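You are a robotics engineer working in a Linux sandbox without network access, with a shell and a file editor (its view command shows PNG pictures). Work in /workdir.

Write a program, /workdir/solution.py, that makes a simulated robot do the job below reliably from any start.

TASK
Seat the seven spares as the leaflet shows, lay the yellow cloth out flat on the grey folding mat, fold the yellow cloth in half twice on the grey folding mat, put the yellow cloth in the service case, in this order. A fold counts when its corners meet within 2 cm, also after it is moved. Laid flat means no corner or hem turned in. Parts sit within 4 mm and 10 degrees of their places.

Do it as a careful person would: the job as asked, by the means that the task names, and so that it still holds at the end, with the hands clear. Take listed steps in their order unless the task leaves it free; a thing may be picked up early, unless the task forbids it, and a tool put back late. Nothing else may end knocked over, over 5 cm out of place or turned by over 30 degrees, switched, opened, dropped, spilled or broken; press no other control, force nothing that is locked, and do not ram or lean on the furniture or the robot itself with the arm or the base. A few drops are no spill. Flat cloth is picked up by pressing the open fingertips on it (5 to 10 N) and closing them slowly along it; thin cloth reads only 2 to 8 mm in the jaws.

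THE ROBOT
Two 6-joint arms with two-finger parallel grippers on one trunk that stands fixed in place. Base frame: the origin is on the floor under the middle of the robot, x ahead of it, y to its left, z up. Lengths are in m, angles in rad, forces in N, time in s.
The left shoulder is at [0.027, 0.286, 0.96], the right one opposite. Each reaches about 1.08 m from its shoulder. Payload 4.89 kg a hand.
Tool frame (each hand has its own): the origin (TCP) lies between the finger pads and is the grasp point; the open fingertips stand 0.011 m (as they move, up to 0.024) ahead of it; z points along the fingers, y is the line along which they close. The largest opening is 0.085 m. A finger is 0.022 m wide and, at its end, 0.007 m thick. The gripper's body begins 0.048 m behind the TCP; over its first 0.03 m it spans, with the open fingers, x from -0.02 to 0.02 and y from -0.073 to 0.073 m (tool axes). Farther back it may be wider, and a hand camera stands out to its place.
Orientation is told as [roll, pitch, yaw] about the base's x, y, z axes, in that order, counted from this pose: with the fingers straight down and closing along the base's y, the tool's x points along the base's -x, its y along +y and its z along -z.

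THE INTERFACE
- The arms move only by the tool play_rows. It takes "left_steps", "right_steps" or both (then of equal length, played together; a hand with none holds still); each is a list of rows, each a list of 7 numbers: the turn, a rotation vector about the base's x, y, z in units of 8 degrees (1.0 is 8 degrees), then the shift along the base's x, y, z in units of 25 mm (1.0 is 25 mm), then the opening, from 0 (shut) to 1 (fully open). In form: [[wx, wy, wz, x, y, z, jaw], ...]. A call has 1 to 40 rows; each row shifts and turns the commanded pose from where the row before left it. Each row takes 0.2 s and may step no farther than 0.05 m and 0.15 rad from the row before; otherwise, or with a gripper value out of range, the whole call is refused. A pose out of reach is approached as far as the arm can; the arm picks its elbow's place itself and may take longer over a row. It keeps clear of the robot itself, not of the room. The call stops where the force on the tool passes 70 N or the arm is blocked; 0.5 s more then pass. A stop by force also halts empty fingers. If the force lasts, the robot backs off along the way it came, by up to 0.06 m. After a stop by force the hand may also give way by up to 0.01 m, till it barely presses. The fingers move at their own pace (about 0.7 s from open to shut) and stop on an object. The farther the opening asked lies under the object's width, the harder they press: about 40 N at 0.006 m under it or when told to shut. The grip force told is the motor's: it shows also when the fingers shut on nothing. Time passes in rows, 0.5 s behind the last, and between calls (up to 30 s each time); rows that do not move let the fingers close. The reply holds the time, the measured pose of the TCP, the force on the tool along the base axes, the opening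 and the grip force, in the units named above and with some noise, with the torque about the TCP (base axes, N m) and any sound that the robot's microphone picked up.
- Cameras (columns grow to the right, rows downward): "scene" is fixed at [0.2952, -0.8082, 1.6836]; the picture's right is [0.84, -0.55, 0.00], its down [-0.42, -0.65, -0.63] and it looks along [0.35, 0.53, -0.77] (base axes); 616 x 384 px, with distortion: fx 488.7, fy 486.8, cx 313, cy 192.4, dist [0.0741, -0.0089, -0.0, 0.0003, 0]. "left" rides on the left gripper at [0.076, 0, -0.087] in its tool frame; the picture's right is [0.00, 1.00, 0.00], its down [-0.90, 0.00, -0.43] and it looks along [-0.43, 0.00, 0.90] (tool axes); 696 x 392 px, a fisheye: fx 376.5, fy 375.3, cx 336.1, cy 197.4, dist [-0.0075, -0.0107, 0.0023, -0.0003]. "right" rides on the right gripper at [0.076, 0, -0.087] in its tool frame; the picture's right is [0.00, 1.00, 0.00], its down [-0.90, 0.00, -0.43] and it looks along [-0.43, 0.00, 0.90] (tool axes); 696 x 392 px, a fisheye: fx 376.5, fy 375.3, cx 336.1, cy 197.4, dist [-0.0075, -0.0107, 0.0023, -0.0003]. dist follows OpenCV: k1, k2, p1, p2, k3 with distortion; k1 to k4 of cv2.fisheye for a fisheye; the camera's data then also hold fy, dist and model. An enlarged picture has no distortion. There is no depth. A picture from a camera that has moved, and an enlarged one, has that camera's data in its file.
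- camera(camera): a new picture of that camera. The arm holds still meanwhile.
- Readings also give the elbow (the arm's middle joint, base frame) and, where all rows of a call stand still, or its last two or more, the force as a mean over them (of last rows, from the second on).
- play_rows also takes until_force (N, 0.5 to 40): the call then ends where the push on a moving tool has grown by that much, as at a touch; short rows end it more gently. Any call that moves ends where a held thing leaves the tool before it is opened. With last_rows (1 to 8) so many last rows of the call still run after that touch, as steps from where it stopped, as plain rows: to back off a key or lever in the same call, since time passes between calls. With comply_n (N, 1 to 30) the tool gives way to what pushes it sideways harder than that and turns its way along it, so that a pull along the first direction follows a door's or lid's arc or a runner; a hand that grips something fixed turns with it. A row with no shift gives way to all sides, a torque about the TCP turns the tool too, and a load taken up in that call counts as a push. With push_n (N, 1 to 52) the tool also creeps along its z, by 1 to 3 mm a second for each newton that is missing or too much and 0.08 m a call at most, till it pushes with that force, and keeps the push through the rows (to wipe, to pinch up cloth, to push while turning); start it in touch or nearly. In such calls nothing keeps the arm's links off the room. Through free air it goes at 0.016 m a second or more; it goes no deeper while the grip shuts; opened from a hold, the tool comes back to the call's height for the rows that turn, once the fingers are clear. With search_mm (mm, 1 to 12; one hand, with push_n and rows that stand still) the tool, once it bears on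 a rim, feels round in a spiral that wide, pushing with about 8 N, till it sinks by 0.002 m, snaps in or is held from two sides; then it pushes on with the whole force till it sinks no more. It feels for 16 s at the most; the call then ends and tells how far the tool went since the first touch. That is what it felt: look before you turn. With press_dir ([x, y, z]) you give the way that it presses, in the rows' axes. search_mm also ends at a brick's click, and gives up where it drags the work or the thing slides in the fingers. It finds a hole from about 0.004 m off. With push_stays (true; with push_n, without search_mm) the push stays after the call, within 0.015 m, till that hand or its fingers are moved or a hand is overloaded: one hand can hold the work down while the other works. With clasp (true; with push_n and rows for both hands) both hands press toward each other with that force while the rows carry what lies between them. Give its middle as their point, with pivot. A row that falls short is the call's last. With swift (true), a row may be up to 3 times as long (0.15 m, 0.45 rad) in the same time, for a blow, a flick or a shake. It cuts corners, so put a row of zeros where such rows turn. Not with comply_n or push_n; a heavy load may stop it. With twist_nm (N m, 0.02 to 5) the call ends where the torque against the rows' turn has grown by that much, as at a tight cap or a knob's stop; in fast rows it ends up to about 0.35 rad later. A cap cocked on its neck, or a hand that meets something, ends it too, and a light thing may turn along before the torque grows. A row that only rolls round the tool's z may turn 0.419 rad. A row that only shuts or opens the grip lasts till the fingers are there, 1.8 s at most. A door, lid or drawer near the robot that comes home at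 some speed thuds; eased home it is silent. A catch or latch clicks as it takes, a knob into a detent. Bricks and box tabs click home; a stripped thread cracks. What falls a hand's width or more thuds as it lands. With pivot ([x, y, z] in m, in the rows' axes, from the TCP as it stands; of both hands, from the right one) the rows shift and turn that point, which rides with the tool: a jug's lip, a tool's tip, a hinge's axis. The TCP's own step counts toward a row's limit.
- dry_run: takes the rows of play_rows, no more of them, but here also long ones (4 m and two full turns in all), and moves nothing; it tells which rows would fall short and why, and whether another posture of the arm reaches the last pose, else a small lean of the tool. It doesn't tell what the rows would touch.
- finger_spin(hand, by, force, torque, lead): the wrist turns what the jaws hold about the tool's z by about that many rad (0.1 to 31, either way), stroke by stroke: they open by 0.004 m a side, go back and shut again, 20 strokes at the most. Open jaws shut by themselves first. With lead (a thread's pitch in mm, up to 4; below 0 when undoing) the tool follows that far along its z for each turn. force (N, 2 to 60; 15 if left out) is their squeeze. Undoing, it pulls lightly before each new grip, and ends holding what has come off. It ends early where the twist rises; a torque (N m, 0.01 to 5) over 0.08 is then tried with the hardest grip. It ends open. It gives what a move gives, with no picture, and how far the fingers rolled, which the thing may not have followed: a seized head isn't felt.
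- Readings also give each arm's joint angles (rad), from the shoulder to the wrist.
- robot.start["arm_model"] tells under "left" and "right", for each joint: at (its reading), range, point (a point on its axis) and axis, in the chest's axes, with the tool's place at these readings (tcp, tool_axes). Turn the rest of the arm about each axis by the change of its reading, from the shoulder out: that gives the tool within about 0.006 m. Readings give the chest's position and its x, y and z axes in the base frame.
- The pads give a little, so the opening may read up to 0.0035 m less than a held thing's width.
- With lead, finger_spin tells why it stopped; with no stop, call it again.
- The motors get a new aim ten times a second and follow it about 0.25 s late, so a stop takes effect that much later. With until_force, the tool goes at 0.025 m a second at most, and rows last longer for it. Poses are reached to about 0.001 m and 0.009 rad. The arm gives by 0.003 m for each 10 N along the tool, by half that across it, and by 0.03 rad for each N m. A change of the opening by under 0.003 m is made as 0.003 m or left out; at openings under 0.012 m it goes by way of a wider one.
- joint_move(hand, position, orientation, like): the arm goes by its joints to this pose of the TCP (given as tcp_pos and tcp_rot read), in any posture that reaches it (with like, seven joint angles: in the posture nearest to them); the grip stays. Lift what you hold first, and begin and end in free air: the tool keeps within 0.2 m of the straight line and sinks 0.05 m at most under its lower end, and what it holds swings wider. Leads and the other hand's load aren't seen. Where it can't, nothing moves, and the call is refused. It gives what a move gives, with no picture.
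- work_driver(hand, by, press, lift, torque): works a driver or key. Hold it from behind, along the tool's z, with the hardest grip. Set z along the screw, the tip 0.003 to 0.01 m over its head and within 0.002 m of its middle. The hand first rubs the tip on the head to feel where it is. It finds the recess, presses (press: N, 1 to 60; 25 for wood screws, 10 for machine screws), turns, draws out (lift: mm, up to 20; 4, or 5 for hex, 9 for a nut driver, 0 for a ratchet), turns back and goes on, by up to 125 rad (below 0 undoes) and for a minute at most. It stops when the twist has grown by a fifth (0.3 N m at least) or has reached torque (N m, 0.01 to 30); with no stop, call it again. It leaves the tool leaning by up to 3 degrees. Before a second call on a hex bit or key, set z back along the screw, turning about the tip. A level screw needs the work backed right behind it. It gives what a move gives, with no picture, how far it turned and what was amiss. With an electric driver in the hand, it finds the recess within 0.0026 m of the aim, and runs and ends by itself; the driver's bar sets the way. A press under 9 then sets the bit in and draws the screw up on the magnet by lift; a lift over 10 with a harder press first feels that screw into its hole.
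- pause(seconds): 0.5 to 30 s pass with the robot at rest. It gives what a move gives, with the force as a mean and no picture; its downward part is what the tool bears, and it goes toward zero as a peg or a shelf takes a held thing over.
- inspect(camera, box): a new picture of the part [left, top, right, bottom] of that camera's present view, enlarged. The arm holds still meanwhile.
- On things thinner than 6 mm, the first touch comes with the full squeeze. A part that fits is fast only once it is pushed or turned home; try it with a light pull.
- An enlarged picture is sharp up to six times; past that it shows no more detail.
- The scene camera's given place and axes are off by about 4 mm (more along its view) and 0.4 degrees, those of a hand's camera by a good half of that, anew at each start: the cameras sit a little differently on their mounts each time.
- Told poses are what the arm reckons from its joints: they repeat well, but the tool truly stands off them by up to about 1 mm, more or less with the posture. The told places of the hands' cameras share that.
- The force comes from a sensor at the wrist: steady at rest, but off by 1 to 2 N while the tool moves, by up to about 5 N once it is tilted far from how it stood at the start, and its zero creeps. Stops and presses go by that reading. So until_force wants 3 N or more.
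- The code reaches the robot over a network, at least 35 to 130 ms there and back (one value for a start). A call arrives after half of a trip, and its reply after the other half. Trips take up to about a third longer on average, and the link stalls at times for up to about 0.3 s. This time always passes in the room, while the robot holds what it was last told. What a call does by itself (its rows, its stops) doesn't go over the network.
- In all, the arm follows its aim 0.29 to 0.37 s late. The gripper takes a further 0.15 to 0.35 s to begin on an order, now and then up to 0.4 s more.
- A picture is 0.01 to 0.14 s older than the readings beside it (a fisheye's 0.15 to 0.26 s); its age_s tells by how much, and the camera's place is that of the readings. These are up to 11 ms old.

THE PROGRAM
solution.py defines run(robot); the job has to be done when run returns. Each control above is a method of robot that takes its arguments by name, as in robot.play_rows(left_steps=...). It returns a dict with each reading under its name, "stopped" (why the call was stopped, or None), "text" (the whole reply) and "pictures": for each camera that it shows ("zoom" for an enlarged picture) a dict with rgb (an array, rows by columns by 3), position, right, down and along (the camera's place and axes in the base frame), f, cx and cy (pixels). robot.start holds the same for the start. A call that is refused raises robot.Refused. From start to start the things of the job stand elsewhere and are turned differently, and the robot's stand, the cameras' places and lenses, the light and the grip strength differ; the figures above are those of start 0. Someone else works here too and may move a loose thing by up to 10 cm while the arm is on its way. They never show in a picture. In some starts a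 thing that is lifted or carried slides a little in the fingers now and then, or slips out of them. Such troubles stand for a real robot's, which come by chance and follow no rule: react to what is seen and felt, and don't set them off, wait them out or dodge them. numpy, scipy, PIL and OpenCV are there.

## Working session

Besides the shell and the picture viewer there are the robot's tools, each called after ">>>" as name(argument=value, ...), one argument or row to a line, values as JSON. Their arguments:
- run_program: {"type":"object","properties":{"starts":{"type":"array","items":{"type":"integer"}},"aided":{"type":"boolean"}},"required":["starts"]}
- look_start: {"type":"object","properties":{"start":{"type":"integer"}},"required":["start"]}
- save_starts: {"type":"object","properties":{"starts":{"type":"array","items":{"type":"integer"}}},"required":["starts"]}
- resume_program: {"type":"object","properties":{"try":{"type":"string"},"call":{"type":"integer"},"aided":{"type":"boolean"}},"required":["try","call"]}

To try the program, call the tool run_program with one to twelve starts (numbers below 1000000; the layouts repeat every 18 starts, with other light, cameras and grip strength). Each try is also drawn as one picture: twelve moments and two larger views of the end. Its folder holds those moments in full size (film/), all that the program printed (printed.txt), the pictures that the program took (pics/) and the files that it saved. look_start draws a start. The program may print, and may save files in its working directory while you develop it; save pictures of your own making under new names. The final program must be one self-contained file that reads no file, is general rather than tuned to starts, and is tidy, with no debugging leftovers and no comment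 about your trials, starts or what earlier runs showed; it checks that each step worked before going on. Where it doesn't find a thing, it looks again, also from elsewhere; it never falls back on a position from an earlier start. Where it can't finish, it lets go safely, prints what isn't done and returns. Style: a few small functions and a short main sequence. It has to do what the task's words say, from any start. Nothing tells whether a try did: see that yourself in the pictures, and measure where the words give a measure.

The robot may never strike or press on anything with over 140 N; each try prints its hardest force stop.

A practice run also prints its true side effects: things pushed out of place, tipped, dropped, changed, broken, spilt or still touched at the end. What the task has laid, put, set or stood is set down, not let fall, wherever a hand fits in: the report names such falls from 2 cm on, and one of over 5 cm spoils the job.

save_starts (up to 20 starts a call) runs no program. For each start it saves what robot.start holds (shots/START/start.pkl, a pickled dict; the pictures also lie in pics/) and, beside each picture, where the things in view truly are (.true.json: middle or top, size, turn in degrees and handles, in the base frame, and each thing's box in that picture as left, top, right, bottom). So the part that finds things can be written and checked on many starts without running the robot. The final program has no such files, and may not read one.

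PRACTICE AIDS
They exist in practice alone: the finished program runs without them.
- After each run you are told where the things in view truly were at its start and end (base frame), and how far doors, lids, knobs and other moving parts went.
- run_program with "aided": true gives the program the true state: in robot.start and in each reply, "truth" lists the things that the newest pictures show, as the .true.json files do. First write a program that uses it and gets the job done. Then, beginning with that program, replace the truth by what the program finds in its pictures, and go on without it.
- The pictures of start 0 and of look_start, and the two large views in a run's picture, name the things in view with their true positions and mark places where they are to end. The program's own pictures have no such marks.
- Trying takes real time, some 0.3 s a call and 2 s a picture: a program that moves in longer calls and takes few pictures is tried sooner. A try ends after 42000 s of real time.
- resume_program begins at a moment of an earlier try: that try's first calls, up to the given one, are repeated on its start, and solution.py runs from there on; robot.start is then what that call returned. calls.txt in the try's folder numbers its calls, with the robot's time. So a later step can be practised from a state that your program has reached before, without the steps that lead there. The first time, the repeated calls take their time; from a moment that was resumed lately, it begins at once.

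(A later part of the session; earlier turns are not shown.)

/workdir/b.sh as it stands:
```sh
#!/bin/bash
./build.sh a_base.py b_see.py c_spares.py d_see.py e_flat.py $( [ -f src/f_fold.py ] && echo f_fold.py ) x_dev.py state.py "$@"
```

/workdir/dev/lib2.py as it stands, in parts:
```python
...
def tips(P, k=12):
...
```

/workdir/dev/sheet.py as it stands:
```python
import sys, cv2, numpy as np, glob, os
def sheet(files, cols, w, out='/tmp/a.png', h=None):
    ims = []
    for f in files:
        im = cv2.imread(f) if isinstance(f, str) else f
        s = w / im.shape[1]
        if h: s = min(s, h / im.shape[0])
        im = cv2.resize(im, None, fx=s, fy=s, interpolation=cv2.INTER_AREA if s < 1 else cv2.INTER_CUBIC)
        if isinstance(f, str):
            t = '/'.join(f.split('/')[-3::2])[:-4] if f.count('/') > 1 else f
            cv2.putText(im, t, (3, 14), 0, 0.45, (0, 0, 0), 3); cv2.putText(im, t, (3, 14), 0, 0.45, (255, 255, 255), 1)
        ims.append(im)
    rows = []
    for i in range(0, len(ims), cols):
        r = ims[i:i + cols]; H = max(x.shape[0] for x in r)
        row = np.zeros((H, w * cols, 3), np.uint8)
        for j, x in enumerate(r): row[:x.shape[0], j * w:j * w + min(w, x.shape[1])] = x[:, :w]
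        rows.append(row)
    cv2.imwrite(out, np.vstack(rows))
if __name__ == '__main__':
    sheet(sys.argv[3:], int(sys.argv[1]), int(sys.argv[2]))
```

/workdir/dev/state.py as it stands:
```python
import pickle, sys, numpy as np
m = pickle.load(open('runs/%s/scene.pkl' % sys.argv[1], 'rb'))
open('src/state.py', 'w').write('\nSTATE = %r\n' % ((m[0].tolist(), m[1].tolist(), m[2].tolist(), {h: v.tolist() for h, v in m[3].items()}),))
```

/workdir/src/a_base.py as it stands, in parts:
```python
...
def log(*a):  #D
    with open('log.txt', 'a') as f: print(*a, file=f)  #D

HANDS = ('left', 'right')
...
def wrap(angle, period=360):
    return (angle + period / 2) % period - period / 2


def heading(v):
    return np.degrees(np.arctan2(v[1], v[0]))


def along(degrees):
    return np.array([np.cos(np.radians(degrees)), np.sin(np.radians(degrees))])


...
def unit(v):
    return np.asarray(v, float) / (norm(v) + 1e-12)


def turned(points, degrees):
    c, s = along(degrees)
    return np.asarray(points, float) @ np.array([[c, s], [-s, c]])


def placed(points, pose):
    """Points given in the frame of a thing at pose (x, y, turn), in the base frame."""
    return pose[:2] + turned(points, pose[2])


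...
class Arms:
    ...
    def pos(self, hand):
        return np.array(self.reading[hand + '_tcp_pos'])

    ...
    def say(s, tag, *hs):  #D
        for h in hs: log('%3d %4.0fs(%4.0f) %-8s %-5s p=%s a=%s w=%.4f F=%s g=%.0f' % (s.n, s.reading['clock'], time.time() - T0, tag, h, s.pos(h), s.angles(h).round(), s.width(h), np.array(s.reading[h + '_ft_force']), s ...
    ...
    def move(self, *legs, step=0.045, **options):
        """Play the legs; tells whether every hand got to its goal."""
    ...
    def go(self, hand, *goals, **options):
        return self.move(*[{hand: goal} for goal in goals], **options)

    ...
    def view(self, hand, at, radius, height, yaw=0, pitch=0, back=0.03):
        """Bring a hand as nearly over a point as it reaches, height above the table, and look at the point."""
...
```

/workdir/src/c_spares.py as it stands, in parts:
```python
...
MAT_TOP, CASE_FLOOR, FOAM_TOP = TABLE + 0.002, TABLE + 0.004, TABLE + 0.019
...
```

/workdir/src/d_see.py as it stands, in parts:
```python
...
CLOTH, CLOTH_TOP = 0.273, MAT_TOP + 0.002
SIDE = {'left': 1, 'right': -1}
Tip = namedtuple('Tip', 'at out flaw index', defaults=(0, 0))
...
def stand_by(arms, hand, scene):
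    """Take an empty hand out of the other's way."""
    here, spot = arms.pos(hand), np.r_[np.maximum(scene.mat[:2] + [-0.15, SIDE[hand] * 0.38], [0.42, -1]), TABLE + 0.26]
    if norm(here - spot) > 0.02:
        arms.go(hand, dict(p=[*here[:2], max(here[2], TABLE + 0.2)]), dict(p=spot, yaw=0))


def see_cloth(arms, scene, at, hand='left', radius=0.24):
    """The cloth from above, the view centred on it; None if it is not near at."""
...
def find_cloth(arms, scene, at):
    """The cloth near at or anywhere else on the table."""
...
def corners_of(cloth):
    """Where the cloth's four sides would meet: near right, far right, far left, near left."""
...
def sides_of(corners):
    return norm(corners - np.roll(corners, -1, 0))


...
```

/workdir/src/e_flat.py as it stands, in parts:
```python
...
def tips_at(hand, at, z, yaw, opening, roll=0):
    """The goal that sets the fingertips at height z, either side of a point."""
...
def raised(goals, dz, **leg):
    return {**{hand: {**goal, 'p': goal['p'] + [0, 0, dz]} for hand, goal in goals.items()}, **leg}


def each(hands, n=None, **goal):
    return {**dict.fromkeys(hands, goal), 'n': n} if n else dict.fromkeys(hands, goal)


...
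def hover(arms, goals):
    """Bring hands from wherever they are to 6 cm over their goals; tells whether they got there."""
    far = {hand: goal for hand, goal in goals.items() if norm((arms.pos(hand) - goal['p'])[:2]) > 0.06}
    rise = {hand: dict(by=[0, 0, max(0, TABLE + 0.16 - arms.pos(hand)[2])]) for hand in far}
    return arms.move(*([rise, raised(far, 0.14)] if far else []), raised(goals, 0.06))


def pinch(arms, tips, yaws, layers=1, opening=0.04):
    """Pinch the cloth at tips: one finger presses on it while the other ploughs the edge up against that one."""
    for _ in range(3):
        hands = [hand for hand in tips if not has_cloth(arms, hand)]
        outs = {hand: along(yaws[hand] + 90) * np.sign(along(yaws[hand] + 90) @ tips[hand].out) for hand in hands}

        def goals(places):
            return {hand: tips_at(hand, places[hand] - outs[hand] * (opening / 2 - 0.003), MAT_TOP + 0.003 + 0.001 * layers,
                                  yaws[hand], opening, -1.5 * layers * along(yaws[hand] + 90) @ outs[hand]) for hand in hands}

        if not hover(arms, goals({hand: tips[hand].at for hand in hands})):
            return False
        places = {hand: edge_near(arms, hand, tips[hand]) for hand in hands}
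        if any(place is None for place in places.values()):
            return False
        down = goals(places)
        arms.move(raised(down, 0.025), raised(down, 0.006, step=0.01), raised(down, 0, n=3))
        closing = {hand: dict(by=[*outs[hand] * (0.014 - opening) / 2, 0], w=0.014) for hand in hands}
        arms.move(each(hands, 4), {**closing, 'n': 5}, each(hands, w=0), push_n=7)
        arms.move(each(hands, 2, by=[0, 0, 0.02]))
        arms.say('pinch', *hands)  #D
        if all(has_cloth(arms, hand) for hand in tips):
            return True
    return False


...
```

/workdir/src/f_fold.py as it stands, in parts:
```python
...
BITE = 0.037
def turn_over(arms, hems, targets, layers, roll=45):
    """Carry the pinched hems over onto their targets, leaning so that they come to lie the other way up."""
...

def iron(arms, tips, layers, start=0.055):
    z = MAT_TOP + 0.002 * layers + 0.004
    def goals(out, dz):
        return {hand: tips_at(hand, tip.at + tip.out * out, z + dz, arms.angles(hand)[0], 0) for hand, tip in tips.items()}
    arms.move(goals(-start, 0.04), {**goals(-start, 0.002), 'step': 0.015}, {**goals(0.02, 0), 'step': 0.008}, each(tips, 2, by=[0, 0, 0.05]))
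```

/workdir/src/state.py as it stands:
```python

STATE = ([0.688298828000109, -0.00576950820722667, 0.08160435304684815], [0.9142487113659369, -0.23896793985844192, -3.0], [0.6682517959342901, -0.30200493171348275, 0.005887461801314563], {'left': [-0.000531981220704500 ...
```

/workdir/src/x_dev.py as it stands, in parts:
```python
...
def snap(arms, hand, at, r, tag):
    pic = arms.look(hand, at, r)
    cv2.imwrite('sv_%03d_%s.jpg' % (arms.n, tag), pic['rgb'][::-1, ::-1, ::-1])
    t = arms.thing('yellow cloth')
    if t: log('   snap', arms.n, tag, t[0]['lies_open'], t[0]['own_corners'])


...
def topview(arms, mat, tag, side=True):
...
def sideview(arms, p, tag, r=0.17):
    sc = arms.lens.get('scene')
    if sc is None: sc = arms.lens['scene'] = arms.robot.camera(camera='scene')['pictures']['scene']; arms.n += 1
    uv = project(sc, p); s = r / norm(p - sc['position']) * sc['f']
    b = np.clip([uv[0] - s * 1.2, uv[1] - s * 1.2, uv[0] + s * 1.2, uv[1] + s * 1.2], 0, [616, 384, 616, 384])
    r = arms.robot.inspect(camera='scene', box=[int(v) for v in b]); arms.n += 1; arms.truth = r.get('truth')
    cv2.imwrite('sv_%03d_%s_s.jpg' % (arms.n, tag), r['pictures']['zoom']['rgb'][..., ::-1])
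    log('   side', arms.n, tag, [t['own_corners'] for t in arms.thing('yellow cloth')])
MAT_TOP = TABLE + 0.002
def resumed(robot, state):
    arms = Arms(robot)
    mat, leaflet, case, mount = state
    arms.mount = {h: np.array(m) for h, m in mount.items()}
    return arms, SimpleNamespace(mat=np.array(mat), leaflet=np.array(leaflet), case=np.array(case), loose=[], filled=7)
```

View /tmp/a.png

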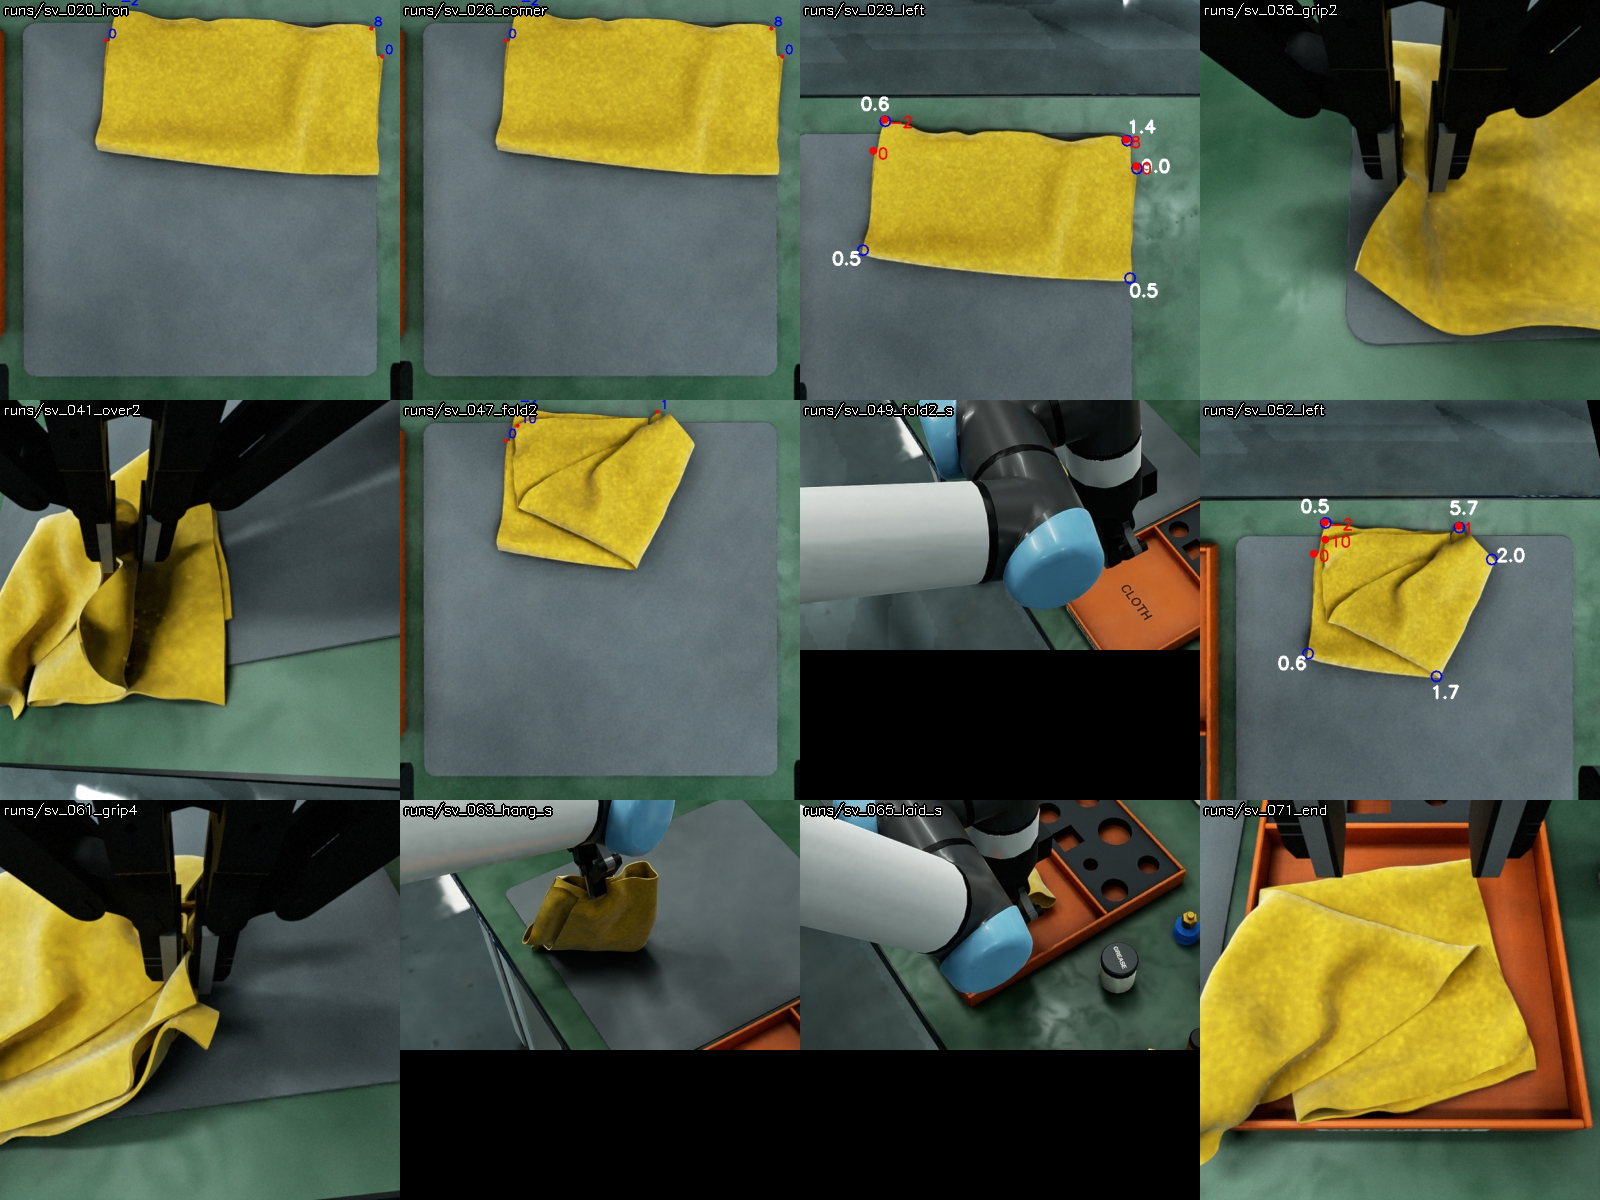

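```bash
cd /workdir && python3 - <<'EOF'
s = open('src/f_fold.py').read()
s = s[:s.index('def iron(')]
s += '''def iron(arms, tips, yaws, layers, inside=0.055, span=0.07):
    """Pin the cloth with one fingertip and stroke outward with the other, which unrolls what is turned up at the tips."""
    outs = {hand: along(yaws[hand] + 90) * np.sign(along(yaws[hand] + 90) @ tip.out) for hand, tip in tips.items()}

    def goals(opening):
        return {hand: tips_at(hand, tip.at + outs[hand] * (opening / 2 - inside), MAT_TOP + 0.002 * layers + 0.002, yaws[hand], opening,
                              2 * along(yaws[hand] + 90) @ outs[hand]) for hand, tip in tips.items()}

    if hover(arms, goals(0)):
        arms.move(raised(goals(0), 0.012, step=0.02), raised(goals(0), 0, n=3))
        arms.move(each(tips, 3), *[{**goals(w), 'n': 3} for w in np.linspace(0, span, 5)[1:]], each(tips, 2), push_n=4)
        arms.say('ironed', *tips)  #D
        arms.move(each(tips, 3, by=[0, 0, 0.05]))
'''
open('src/f_fold.py', 'w').write(s)
s = open('src/e_flat.py').read()
s = s.replace("-1.5 * layers * along(yaws[hand] + 90) @ outs[hand])", "-(1 + 0.5 * layers) * along(yaws[hand] + 90) @ outs[hand])")
s = s.replace("""each(hands, w=0), push_n=7)
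""", """each(hands, w=0), push_n=7)
        arms.say('shut', *hands)  #D
""")
open('src/e_flat.py', 'w').write(s)
EOF
cat > src/m_y2.py <<'EOF'


def let_out(arms, way, hands):
    arms.move(each(hands, w=0.014), each(hands, by=[*(way * 0.04), 0.015]), each(hands, by=[*(way * 0.01), 0.04]), step=0.01)


def run(robot):
    arms, scene = resumed(robot, STATE)
    cloth = find_cloth(arms, scene, scene.mat)
    nr, fr, fl, nl = corners_of(cloth)
    g = 0.06 / CLOTH
    out = turned(unit(fl - fr), -90)
    hems = dict(left=Tip(fl + g * (fr - fl), out), right=Tip(fr + g * (fl - fr), out)); dst = dict(left=nl + g * (nr - nl), right=nr + g * (nl - nr))
    yaws = {h: heading(out) - 90 * s for h, s in SIDE.items()}
    pinch(arms, hems, yaws)
    turn_over(arms, hems, dst, 1)
    let_out(arms, -out, HANDS)
    iron(arms, {h: Tip(dst[h], -out) for h in HANDS}, yaws, 2)
    topview(arms, scene.mat, 'iron', False)
    iron(arms, {'left': Tip(nl, unit(unit(nl - nr) - out))}, {'left': -135}, 2)
    topview(arms, scene.mat, 'corner', False)
    cloth = see_cloth(arms, scene, (nr + nl) / 2 + 0.07 * out)
    nr, fr, fl, nl = corners_of(cloth); log('sides', sides_of(corners_of(cloth)))
    out = turned(unit(fr - nr), -90)
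    hem = {'left': Tip(nr + 0.06 * unit(fr - nr), out)}; dst = {'left': nl + 0.06 * unit(fl - nl)}
    yaws = {'left': heading(out) + 90}
    pinch(arms, hem, yaws, 2)
    snap(arms, 'left', arms.pos('left') - [0, 0, 0.02], 0.07, 'grip2')
    turn_over(arms, hem, dst, 2, 45)
    snap(arms, 'left', np.r_[dst['left'] + 0.04 * out, 0.76], 0.09, 'over2')
    let_out(arms, -out, ['left'])
    sideview(arms, np.r_[dst['left'] + 0.06 * out, 0.75], 'rel2', 0.1)
    iron(arms, {'left': Tip(dst['left'], -out)}, yaws, 4)
    topview(arms, scene.mat, 'fold2')
    cloth = see_cloth(arms, scene, (nr + fl) / 2 - 0.07 * out)
    nr, fr, fl, nl = corners_of(cloth); log('sides', sides_of(corners_of(cloth)))
    stand_by(arms, 'left', scene)
    out = turned(unit(nl - nr), 90)
    hem = Tip(nl + 0.05 * unit(nr - nl), out)
    yaw = wrap(heading(out) - 90)
    pinch(arms, {'right': hem}, {'right': yaw}, 4)
    snap(arms, 'right', arms.pos('right') - [0, 0, 0.02], 0.07, 'grip4')
    end = placed([-0.059 - 0.069 + BITE, 0.019], scene.case)
    arms.go('right', tips_at('right', hem.at - 0.07 * out, MAT_TOP + 0.08, yaw, 0), tips_at('right', hem.at - 0.07 * out, MAT_TOP + 0.14, yaw, 0), step=0.02)
    sideview(arms, arms.pos('right') - [0, 0, 0.07], 'hang', 0.12)
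    arms.go('right', *[tips_at('right', end + [s, 0], CASE_FLOOR + h, 90, 0) for s, h in ((0.07, 0.14), (0.055, 0.11), (0.03, 0.07), (0.01, 0.04), (0, 0.016))], step=0.015)
    sideview(arms, arms.pos('right') - [0, 0, 0.02], 'laid', 0.12)
    arms.go('right', dict(w=0.035), dict(by=[0, 0, 0.08]), step=0.015)
    pic = arms.view('right', np.r_[placed([-0.059, 0], scene.case), 0.75], 0.11, 0.2)
    snap(arms, 'right', np.r_[placed([-0.059, 0], scene.case), 0.75], 0.11, 'end')
EOF
./b.sh m_y2.py
```

```text
1304 solution.py
```

>>> resume_program(
  try="031_start0",
  call=112,
  aided=true,
)

```text
start 0: the program ran to its end; ended at 360 s after 80 calls; force stops 0; side effects: none; picture: runs/034_start0/film.png
truly, at the start (base frame, m): oil bottle middle [0.934, -0.503, 0.782], turned -118.0 degrees; grease pot middle [0.675, -0.454, 0.762], turned -106.0 degrees; filter cartridge middle [0.686, -0.575, 0.764], turned 101.0 degrees; spare relay middle [0.744, -0.593, 0.762], turned -172.0 degrees; shock absorber middle [0.751, -0.52, 0.77], turned -180.0 degrees; suction cup middle [0.637, -0.559, 0.761], turned 163.0 degrees; suction cup middle [0.776, -0.453, 0.761], turned 144.0 degrees; yellow cloth middle [0.683, 0.315, 0.757], its own corners [[0.713, 0.378, 0.741], [0.668, 0.319, 0.741], [0.639, 0.185, 0.741], [0.685, 0.328, 0.776]], 21% lying open; grey folding mat top [0.688, -0.007, 0.742], turned -90.0 degrees; case top [0.611, -0.3, 0.744], turned -90.0 degrees
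truly, at the end (base frame, m): oil bottle middle [0.934, -0.503, 0.782], turned -118.0 degrees; grease pot middle [0.675, -0.454, 0.762], turned -106.0 degrees; filter cartridge middle [0.686, -0.575, 0.764], turned 101.0 degrees; spare relay middle [0.744, -0.593, 0.762], turned -172.0 degrees; shock absorber middle [0.751, -0.52, 0.77], turned -180.0 degrees; suction cup middle [0.637, -0.559, 0.761], turned 163.0 degrees; suction cup middle [0.776, -0.453, 0.761], turned 144.0 degrees; yellow cloth middle [0.624, -0.306, 0.756], its own corners [[0.571, -0.328, 0.745], [0.614, -0.294, 0.746], [0.645, -0.232, 0.751], [0.642, -0.324, 0.768]], 20% lying open; grey folding mat top [0.688, -0.007, 0.742], turned -90.0 degrees; case top [0.611, -0.3, 0.744], turned -90.0 degrees; service case middle [0.67, -0.3, 0.752], turned -90.0 degrees; yellow plug middle [0.662, 0.664, 0.747], turned -90.0 degrees; leaflet middle [1.011, -0.241, 0.873], turned -93.0 degrees
```

```bash
cd /workdir && cut -c1-200 runs/034_start0/log.txt; python3 dev/sheet.py 4 400 $(ls runs/034_start0/sv_*.jpg | tail -n +2)
```

```text
   cloth 5 left area 1.02 1.0 [[0.542, 0.176, 0.747], [0.812, 0.149, 0.746], [0.8, -0.115, 0.754], [0.528, -0.1, 0.743]]
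   edge left 2.0 0.3
   edge right -0.4 -0.3
 12  237s(  40) shut     left  p=[0.7863 0.0982 0.767 ] a=[-93.   0.  -1.] w=0.0025 F=[-2.   0.7  7.7] g=14
 12  237s(  40) shut     right p=[ 0.776  -0.0571  0.7662] a=[87.  0.  1.] w=0.0028 F=[3.  1.  6.8] g=10
 13  238s(  45) pinch    left  p=[0.7857 0.0983 0.7839] a=[-93.   0.  -1.] w=0.0025 F=[-0.3  0.  -0.4] g=15
 13  238s(  45) pinch    right p=[ 0.7749 -0.057   0.782 ] a=[87.  0.  2.] w=0.0028 F=[-0.4  0.  -0.5] g=10
 14  243s(  64) over     left  p=[0.5567 0.1154 0.7792] a=[-93.  -0.  45.] w=0.0025 F=[ 1.  -0.3 -0.9] g=14
 14  243s(  64) over     right p=[ 0.5487 -0.0383  0.7788] a=[ 87.  -0. -45.] w=0.0028 F=[0.5 0.  0.5] g=9
 18  255s( 106) ironed   left  p=[0.5579 0.1151 0.7612] a=[-93.  -0.  -2.] w=0.0703 F=[1.5 0.9 2.5] g=2
 18  255s( 106) ironed   right p=[ 0.5502 -0.0376  0.7602] a=[87. -0.  2.] w=0.0703 F=[ 2.5 -1.   5.3] g=3
   top 23 iron 0.42 [[0.544, 0.176, 0.743], [0.594, 0.161, 0.746], [0.53, -0.099, 0.754], [0.53, -0.099, 0.744]] sides [0.275 0.052 0.268 0.01 ] diag [0.276 0.268]
 26  275s( 133) ironed   left  p=[0.5542 0.1622 0.7623] a=[-135.   -0.   -2.] w=0.0708 F=[ 0.2 -0.5  1.3] g=1
   top 31 corner 0.42 [[0.544, 0.176, 0.743], [0.594, 0.165, 0.746], [0.534, -0.099, 0.753], [0.53, -0.099, 0.744]] sides [0.275 0.051 0.271 0.01 ] diag [0.275 0.272]
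   cloth 34 left area 0.42 0.42 [[0.544, 0.176, 0.743], [0.594, 0.165, 0.746], [0.534, -0.099, 0.753], [0.53, -0.099, 0.744]]
sides [0.1148 0.2793 0.1101 0.2734]
   edge left 1.2 -0.9
 39  295s( 161) shut     left  p=[ 0.5747 -0.0735  0.7674] a=[-4.  0.  2.] w=0.0039 F=[-0.3 -2.   6.3] g=40
 40  296s( 166) pinch    left  p=[ 0.574  -0.0725  0.784 ] a=[-4. -0.  2.] w=0.0036 F=[-0.4 -0.2 -1. ] g=40
   snap 42 grip2 0.38 [[0.544, 0.176, 0.743], [0.594, 0.165, 0.746], [0.548, -0.089, 0.797], [0.551, -0.088, 0.774]]
 43  301s( 193) over     left  p=[0.6055 0.1536 0.7834] a=[ -5.  -0. -45.] w=0.0036 F=[-0.2  2.4 -1.3] g=39
   snap 45 over2 0.21 [[0.544, 0.176, 0.743], [0.595, 0.167, 0.746], [0.625, 0.132, 0.749], [0.586, 0.137, 0.79]]
   side 48 rel2 [[[0.544, 0.176, 0.743], [0.595, 0.168, 0.746], [0.631, 0.216, 0.747], [0.579, 0.195, 0.839]]]
 51  315s( 253) ironed   left  p=[0.6054 0.1527 0.7637] a=[-4. -0.  2.] w=0.0708 F=[-0.3 -1.   2.6] g=1
   top 56 fold2 0.19 [[0.544, 0.176, 0.743], [0.596, 0.17, 0.746], [0.633, 0.206, 0.741], [0.59, 0.143, 0.784]] sides [0.07  0.052 0.052 0.088] diag [0.094 0.047]
   side 57 fold2 [[[0.544, 0.176, 0.743], [0.596, 0.17, 0.746], [0.633, 0.206, 0.741], [0.59, 0.143, 0.784]]]
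   cloth 60 left area 0.19 0.19 [[0.544, 0.176, 0.743], [0.596, 0.17, 0.746], [0.633, 0.206, 0.741], [0.59, 0.143, 0.784]]
sides [0.1406 0.1306 0.0841 0.138 ]
   edge right 7.6 4.1
 66  338s( 296) shut     right p=[0.5688 0.1647 0.7714] a=[75. -0. -3.] w=0.0028 F=[-4.  -0.6  7.1] g=40
 67  339s( 303) pinch    right p=[0.5697 0.1633 0.7879] a=[75. -0. -3.] w=0.0028 F=[-0.2 -0.2 -0.8] g=40
   snap 69 grip4 0.18 [[0.544, 0.176, 0.743], [0.599, 0.17, 0.746], [0.642, 0.214, 0.741], [0.596, 0.136, 0.782]]
   side 71 hang [[[0.543, 0.154, 0.757], [0.602, 0.162, 0.743], [0.674, 0.185, 0.832], [0.645, 0.113, 0.845]]]
   side 74 laid [[[0.57, -0.33, 0.745], [0.611, -0.294, 0.746], [0.646, -0.236, 0.754], [0.627, -0.319, 0.783]]]
   snap 80 end 0.2 [[0.571, -0.328, 0.745], [0.614, -0.294, 0.746], [0.645, -0.232, 0.751], [0.642, -0.324, 0.768]]
```

View /tmp/a.png

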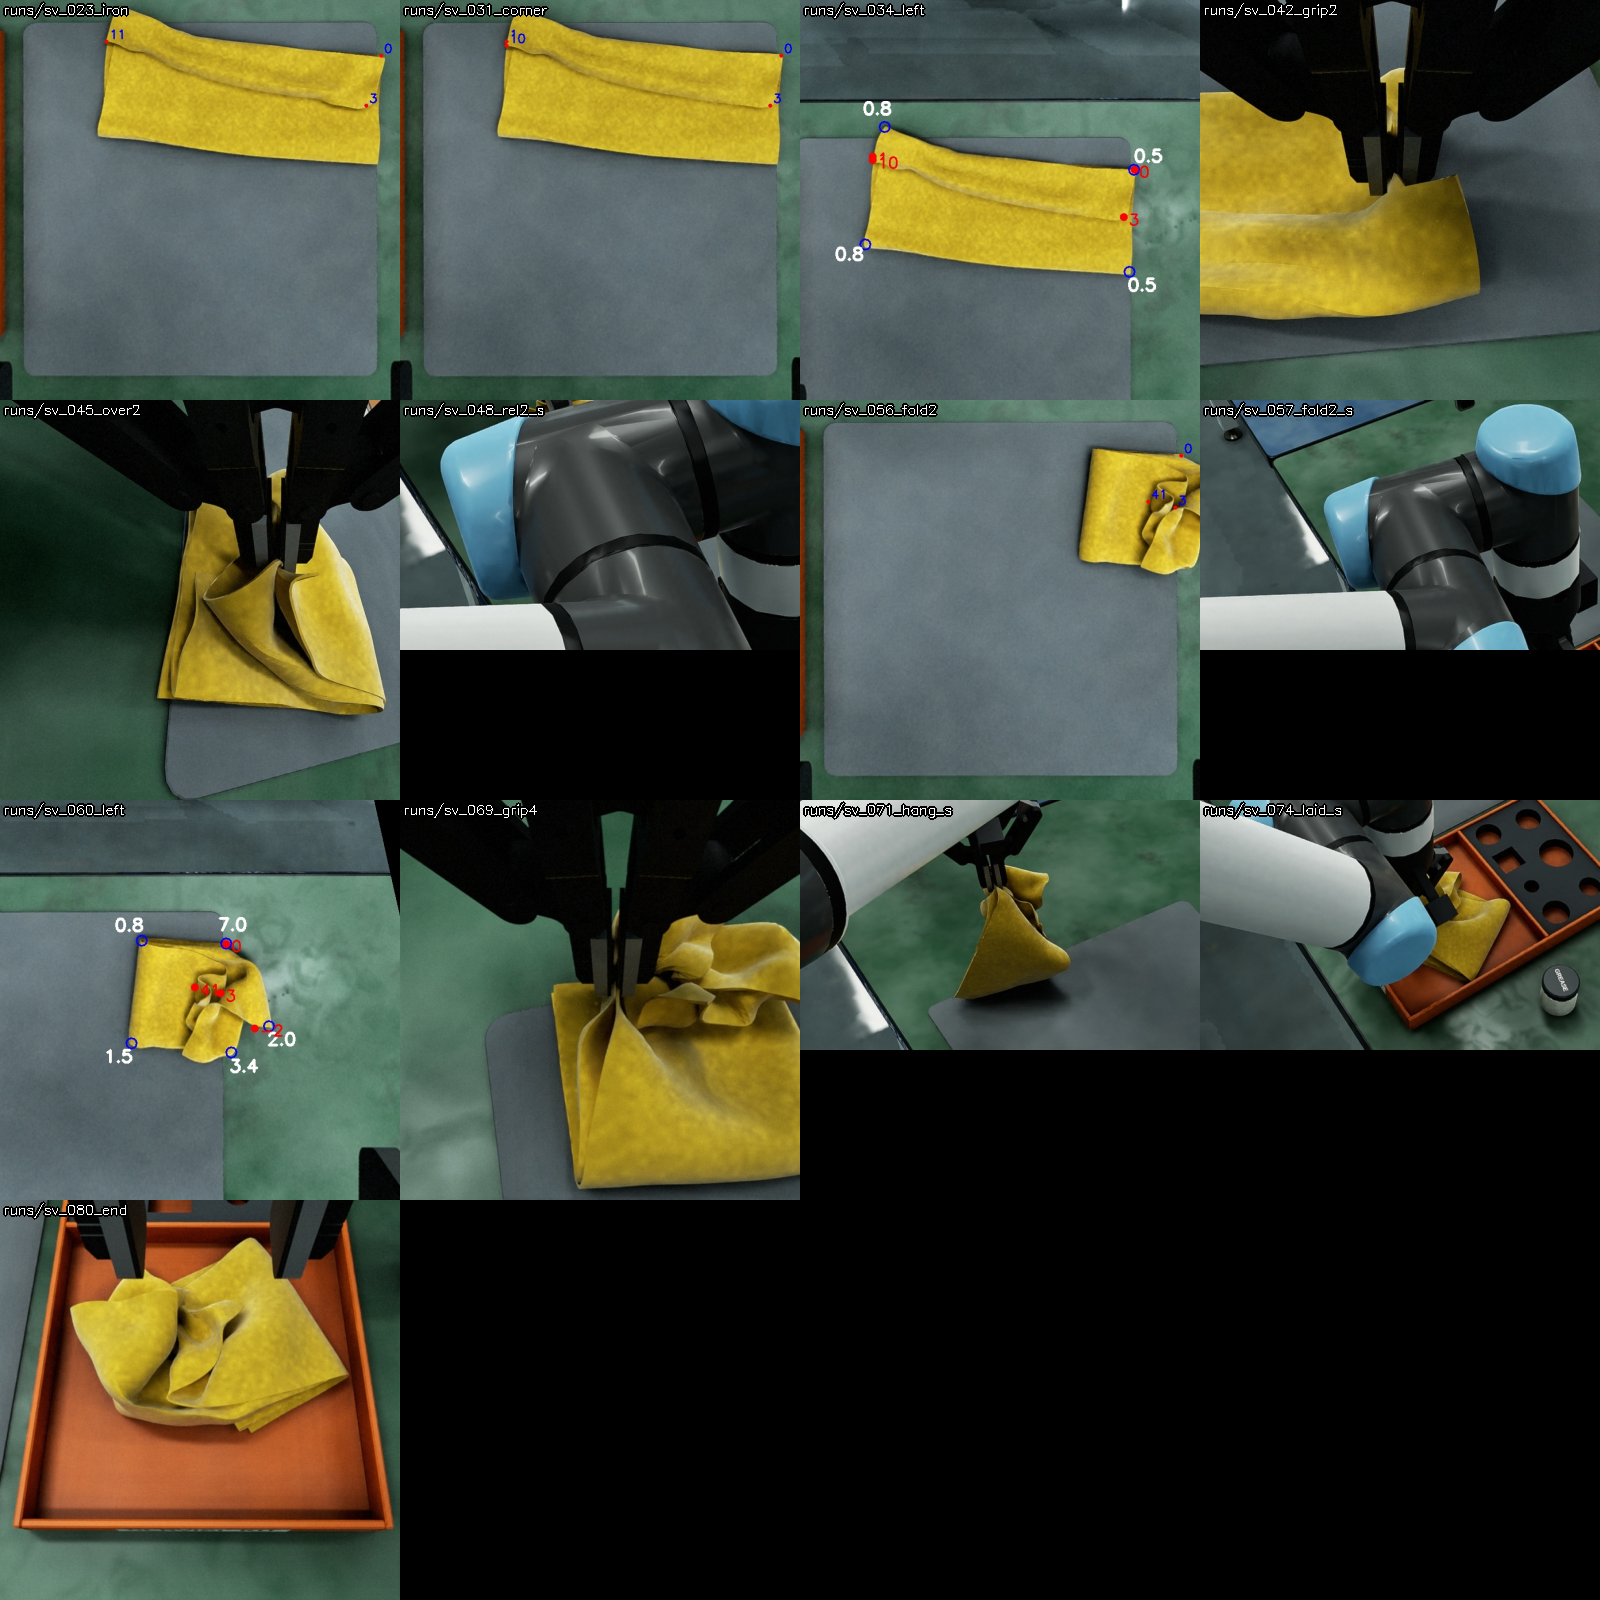

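```bash
cd /workdir && cat > src/m_y3.py <<'EOF'


def run(robot):
    arms, scene = resumed(robot, STATE)
    cloth = find_cloth(arms, scene, scene.mat)
    nr, fr, fl, nl = corners_of(cloth)
    g = 0.06 / CLOTH
    out = turned(unit(fl - fr), -90)
    hems = dict(left=Tip(fl + g * (fr - fl), out), right=Tip(fr + g * (fl - fr), out)); dst = dict(left=nl + g * (nr - nl), right=nr + g * (nl - nr))
    yaws = {h: heading(out) - 90 * s for h, s in SIDE.items()}
    def both(tag):
        for h in HANDS: snap(arms, h, np.r_[dst[h] + 0.03 * out + [0, 0.02 * SIDE[h]], 0.755], 0.06, tag + h[0])
    pinch(arms, hems, yaws)
    turn_over(arms, hems, dst, 1)
    both('over')
    arms.move(each(HANDS, 4, w=0.04, by=[*(out * 0.014), 0.012]), each(HANDS, 3))
    both('open')
    arms.move(each(HANDS, by=[*(-out * 0.05), 0]), step=0.01)
    both('out')
    arms.move(each(HANDS, by=[0, 0, 0.05]), step=0.02)
    iron(arms, {h: Tip(dst[h], -out) for h in HANDS}, yaws, 2)
    both('iron')
    topview(arms, scene.mat, 'iron', False)
    iron(arms, {'left': Tip(nl, unit(unit(nl - nr) - out))}, {'left': -135}, 2)
    topview(arms, scene.mat, 'corner', False)
EOF
./b.sh m_y3.py
```

```text
1279 solution.py
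```

>>> resume_program(
  try="031_start0",
  call=112,
  aided=true,
)

```text
start 0: the program ran to its end; ended at 294 s after 49 calls; force stops 0; side effects: none; picture: runs/035_start0/film.png
truly, at the start (base frame, m): oil bottle middle [0.934, -0.503, 0.782], turned -118.0 degrees; grease pot middle [0.675, -0.454, 0.762], turned -106.0 degrees; filter cartridge middle [0.686, -0.575, 0.764], turned 101.0 degrees; spare relay middle [0.744, -0.593, 0.762], turned -172.0 degrees; shock absorber middle [0.751, -0.52, 0.77], turned -180.0 degrees; suction cup middle [0.637, -0.559, 0.761], turned 163.0 degrees; suction cup middle [0.776, -0.453, 0.761], turned 144.0 degrees; yellow cloth middle [0.683, 0.315, 0.757], its own corners [[0.713, 0.378, 0.741], [0.668, 0.319, 0.741], [0.639, 0.185, 0.741], [0.685, 0.328, 0.776]], 21% lying open; grey folding mat top [0.688, -0.007, 0.742], turned -90.0 degrees; case top [0.611, -0.3, 0.744], turned -90.0 degrees
truly, at the end (base frame, m): oil bottle middle [0.934, -0.503, 0.782], turned -118.0 degrees; grease pot middle [0.675, -0.454, 0.762], turned -106.0 degrees; filter cartridge middle [0.686, -0.575, 0.764], turned 101.0 degrees; spare relay middle [0.744, -0.593, 0.762], turned -172.0 degrees; shock absorber middle [0.751, -0.52, 0.77], turned -180.0 degrees; suction cup middle [0.637, -0.559, 0.761], turned 163.0 degrees; suction cup middle [0.776, -0.453, 0.761], turned 144.0 degrees; yellow cloth middle [0.603, 0.032, 0.744], its own corners [[0.546, 0.176, 0.743], [0.547, 0.171, 0.754], [0.529, -0.096, 0.744], [0.53, -0.099, 0.743]], 51% lying open; grey folding mat top [0.688, -0.007, 0.742], turned -90.0 degrees; case top [0.611, -0.3, 0.744], turned -90.0 degrees; service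 case middle [0.67, -0.3, 0.752], turned -90.0 degrees
```

```bash
cd /workdir && grep -E "snap.*l |top|ironed|SHORT|STOP" runs/035_start0/log.txt | cut -c1-200; python3 dev/sheet.py 4 360 $(ls runs/035_start0/sv_*.jpg | tail -n +2)
```

```text
   snap 16 overl 0.51 [[0.546, 0.176, 0.746], [0.595, 0.153, 0.777], [0.566, -0.094, 0.784], [0.53, -0.099, 0.743]]
   snap 21 openl 0.52 [[0.546, 0.176, 0.746], [0.583, 0.163, 0.777], [0.56, -0.095, 0.784], [0.53, -0.099, 0.743]]
   snap 26 outl 0.52 [[0.546, 0.176, 0.743], [0.558, 0.166, 0.76], [0.528, -0.094, 0.744], [0.53, -0.099, 0.743]]
 32  263s( 109) ironed   left  p=[0.5582 0.1152 0.7603] a=[-93.  -0.  -1.] w=0.0711 F=[ 1.2 -0.4  5.2] g=2
 32  263s( 109) ironed   right p=[ 0.5503 -0.0374  0.7603] a=[87.  0.  2.] w=0.0708 F=[ 1.9 -0.8  4.2] g=2
   snap 35 ironl 0.52 [[0.546, 0.176, 0.743], [0.552, 0.167, 0.755], [0.529, -0.096, 0.744], [0.53, -0.099, 0.743]]
   top 41 iron 0.52 [[0.546, 0.176, 0.743], [0.552, 0.167, 0.755], [0.529, -0.096, 0.744], [0.53, -0.099, 0.743]] sides [0.275 0.016 0.264 0.003] diag [0.273 0.267]
 44  286s( 134) ironed   left  p=[0.5556 0.1613 0.761 ] a=[-135.   -0.   -2.] w=0.0703 F=[ 1.6 -1.4  3.7] g=3
   top 49 corner 0.51 [[0.546, 0.176, 0.743], [0.547, 0.171, 0.754], [0.529, -0.096, 0.744], [0.53, -0.099, 0.743]] sides [0.275 0.012 0.268 0.003] diag [0.273 0.271]
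```

View /tmp/a.png

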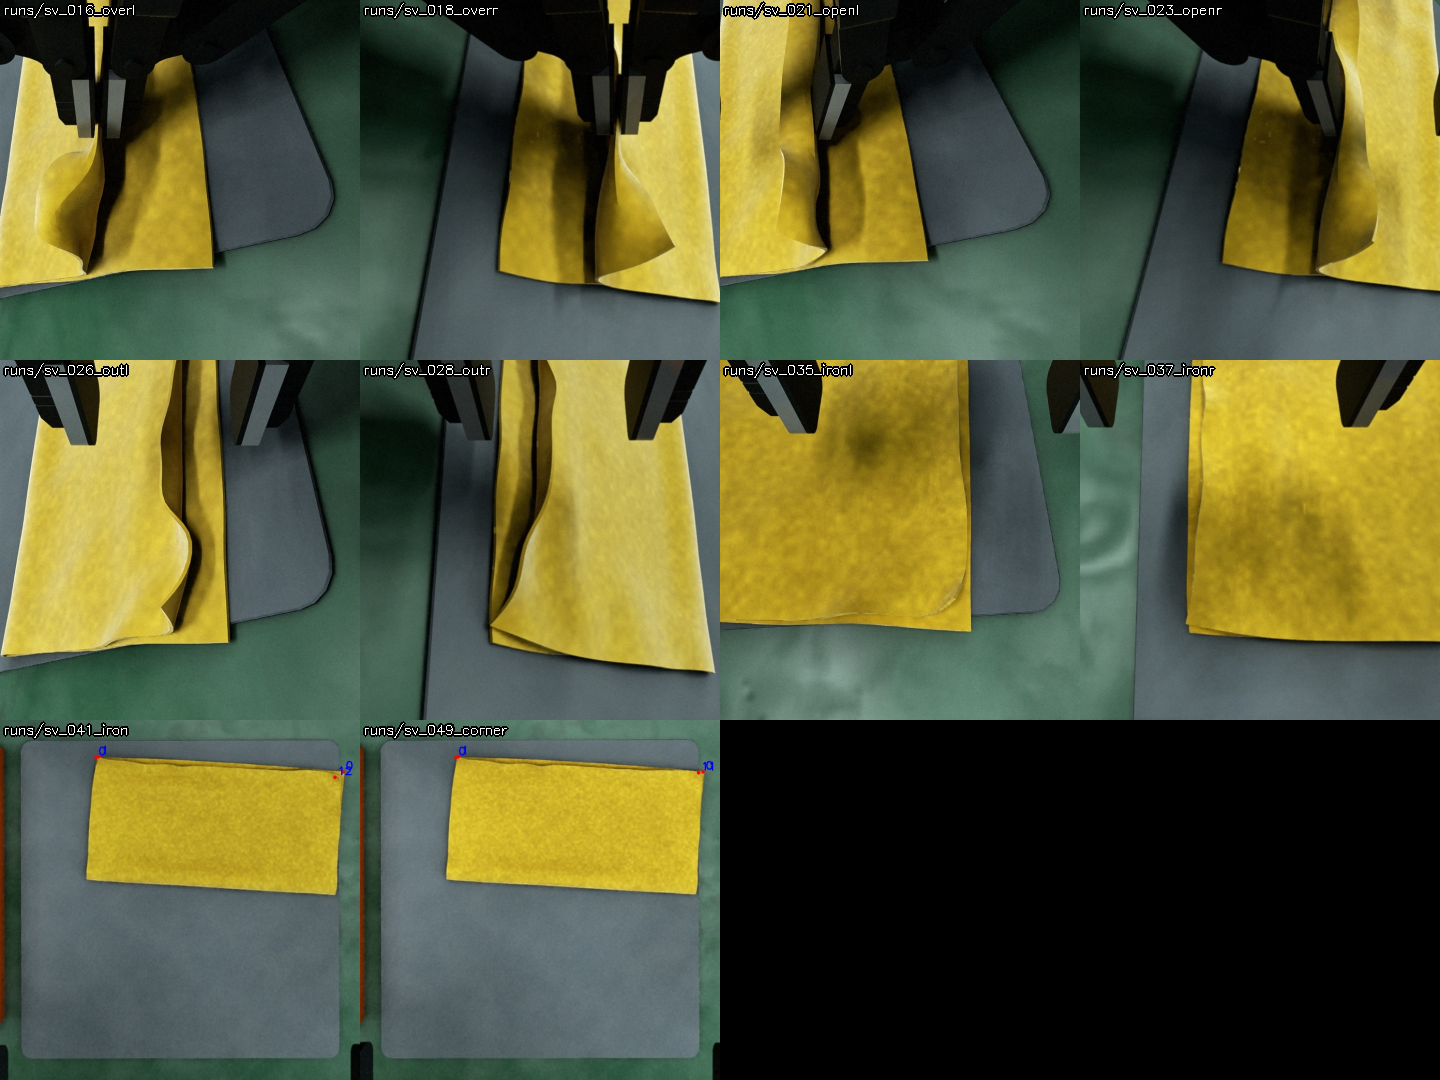

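```bash
cd /workdir && python3 - <<'EOF'
s = open('src/m_y2.py').read()
s = s.replace("""    arms.move(each(hands, w=0.014), each(hands, by=[*(way * 0.04), 0.015]), each(hands, by=[*(way * 0.01), 0.04]), step=0.01)
""", """    arms.move(each(hands, 4, w=0.04, by=[*(-way * 0.014), 0.012]), each(hands, 5), each(hands, 5, by=[*(way * 0.05), 0]), each(hands, 3), each(hands, 3, by=[0, 0, 0.05]))
""")
s = s.replace("    topview(arms, scene.mat, 'iron', False)\n", "").replace("    topview(arms, scene.mat, 'corner', False)\n", "    stand_by(arms, 'right', scene)\n")
s = s.replace("    sideview(arms, np.r_[dst['left'] + 0.06 * out, 0.75], 'rel2', 0.1)\n", "    snap(arms, 'left', np.r_[dst['left'] + 0.04 * out, 0.76], 0.09, 'rel2')\n")
s = s.replace("    topview(arms, scene.mat, 'fold2')\n", "    snap(arms, 'left', np.r_[dst['left'] + 0.04 * out, 0.76], 0.09, 'iron2')\n")
open('src/m_y2.py', 'w').write(s)
EOF
./b.sh m_y2.py
```

```text
1303 solution.py
```

>>> resume_program(
  try="031_start0",
  call=112,
  aided=true,
)

```text
start 0: the program ran to its end; ended at 349 s after 70 calls; force stops 0; side effects: none; picture: runs/036_start0/film.png
truly, at the start (base frame, m): oil bottle middle [0.934, -0.503, 0.782], turned -118.0 degrees; grease pot middle [0.675, -0.454, 0.762], turned -106.0 degrees; filter cartridge middle [0.686, -0.575, 0.764], turned 101.0 degrees; spare relay middle [0.744, -0.593, 0.762], turned -172.0 degrees; shock absorber middle [0.751, -0.52, 0.77], turned -180.0 degrees; suction cup middle [0.637, -0.559, 0.761], turned 163.0 degrees; suction cup middle [0.776, -0.453, 0.761], turned 144.0 degrees; yellow cloth middle [0.683, 0.315, 0.757], its own corners [[0.713, 0.378, 0.741], [0.668, 0.319, 0.741], [0.639, 0.185, 0.741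], [0.685, 0.328, 0.776]], 21% lying open; grey folding mat top [0.688, -0.007, 0.742], turned -90.0 degrees; case top [0.611, -0.3, 0.744], turned -90.0 degrees
truly, at the end (base frame, m): oil bottle middle [0.934, -0.503, 0.782], turned -118.0 degrees; grease pot middle [0.675, -0.454, 0.762], turned -106.0 degrees; filter cartridge middle [0.686, -0.575, 0.764], turned 101.0 degrees; spare relay middle [0.744, -0.593, 0.762], turned -172.0 degrees; shock absorber middle [0.751, -0.52, 0.77], turned -180.0 degrees; suction cup middle [0.637, -0.559, 0.761], turned 163.0 degrees; suction cup middle [0.776, -0.453, 0.761], turned 144.0 degrees; yellow cloth middle [0.611, -0.292, 0.751], its own corners [[0.523, -0.284, 0.752], [0.54, -0.261, 0.747], [0.532, -0.246, 0.754], [0.529, -0.247, 0.756]], 28% lying open; grey folding mat top [0.688, -0.007, 0.742], turned -90.0 degrees; case top [0.611, -0.3, 0.744], turned -90.0 degrees; service case middle [0.67, -0.3, 0.752], turned -90.0 degrees; yellow plug middle [0.662, 0.664, 0.747], turned -90.0 degrees; leaflet middle [1.011, -0.241, 0.873], turned -93.0 degrees
```

```bash
cd /workdir && tail -n +9 runs/036_start0/log.txt | cut -c1-200; python3 dev/sheet.py 4 360 $(ls runs/036_start0/sv_*.jpg | tail -n +2)
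```

```text
 14  243s(  59) over     right p=[ 0.5489 -0.0384  0.7796] a=[ 87.  -0. -45.] w=0.0028 F=[ 0.7 -0.2  0.5] g=8
 18  257s(  84) ironed   left  p=[0.5589 0.1148 0.7608] a=[-93.  -0.  -2.] w=0.0711 F=[1.8 0.4 4.1] g=2
 18  257s(  84) ironed   right p=[ 0.5499 -0.0373  0.7599] a=[87. -0.  2.] w=0.0717 F=[ 2.4 -0.2  4.7] g=3
 22  266s(  99) ironed   left  p=[0.5551 0.1617 0.761 ] a=[-135.   -0.   -2.] w=0.0703 F=[ 0.3 -1.4  3.6] g=2
   cloth 27 left area 0.51 0.52 [[0.544, 0.176, 0.743], [0.547, 0.171, 0.753], [0.53, -0.097, 0.745], [0.53, -0.099, 0.743]]
sides [0.1374 0.2776 0.1377 0.2771]
   edge left 0.4 -0.2
 32  287s( 125) shut     left  p=[ 0.5899 -0.0777  0.7686] a=[-4.  1.  2.] w=0.0028 F=[ 1.4 -3.7  7.4] g=40
 33  288s( 131) pinch    left  p=[ 0.5886 -0.0762  0.7848] a=[-4.  0.  2.] w=0.0028 F=[-0.3 -0.3 -0.8] g=40
   snap 35 grip2 0.47 [[0.544, 0.176, 0.743], [0.546, 0.168, 0.753], [0.544, -0.096, 0.758], [0.548, -0.093, 0.759]]
 36  293s( 157) over     left  p=[0.6007 0.1536 0.7826] a=[ -4.  -0. -45.] w=0.0025 F=[ 0.5  2.2 -1.4] g=40
   snap 38 over2 0.26 [[0.544, 0.176, 0.743], [0.546, 0.168, 0.753], [0.553, 0.124, 0.776], [0.558, 0.125, 0.781]]
   snap 41 rel2 0.27 [[0.544, 0.176, 0.743], [0.547, 0.168, 0.756], [0.549, 0.163, 0.764], [0.547, 0.153, 0.752]]
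 44  309s( 193) ironed   left  p=[0.6006 0.152  0.7616] a=[-3. -0.  1.] w=0.0708 F=[-0.7 -2.2  4. ] g=2
   snap 47 iron2 0.26 [[0.544, 0.176, 0.743], [0.543, 0.172, 0.745], [0.548, 0.181, 0.752], [0.54, 0.176, 0.75]]
   cloth 50 left area 0.26 0.26 [[0.544, 0.176, 0.743], [0.543, 0.172, 0.745], [0.548, 0.181, 0.752], [0.54, 0.176, 0.75]]
sides [0.1463 0.1446 0.1356 0.1326]
   edge right 0.8 -0.2
 56  328s( 225) shut     right p=[0.5697 0.129  0.7684] a=[86. -0. -3.] w=0.0031 F=[-0.2 -2.1  7.9] g=40
 57  329s( 232) pinch    right p=[0.5692 0.1291 0.7847] a=[86.  0. -3.] w=0.0031 F=[-0.3  0.  -0.5] g=39
   snap 59 grip4 0.25 [[0.546, 0.172, 0.745], [0.565, 0.162, 0.769], [0.568, 0.15, 0.795], [0.575, 0.149, 0.806]]
   side 62 hang [[[0.524, 0.174, 0.753], [0.605, 0.159, 0.891], [0.61, 0.148, 0.918], [0.619, 0.145, 0.927]]]
   side 64 laid [[[0.523, -0.284, 0.752], [0.569, -0.251, 0.769], [0.576, -0.261, 0.796], [0.581, -0.261, 0.806]]]
   snap 70 end 0.28 [[0.523, -0.284, 0.752], [0.54, -0.261, 0.747], [0.532, -0.246, 0.754], [0.529, -0.247, 0.756]]
```

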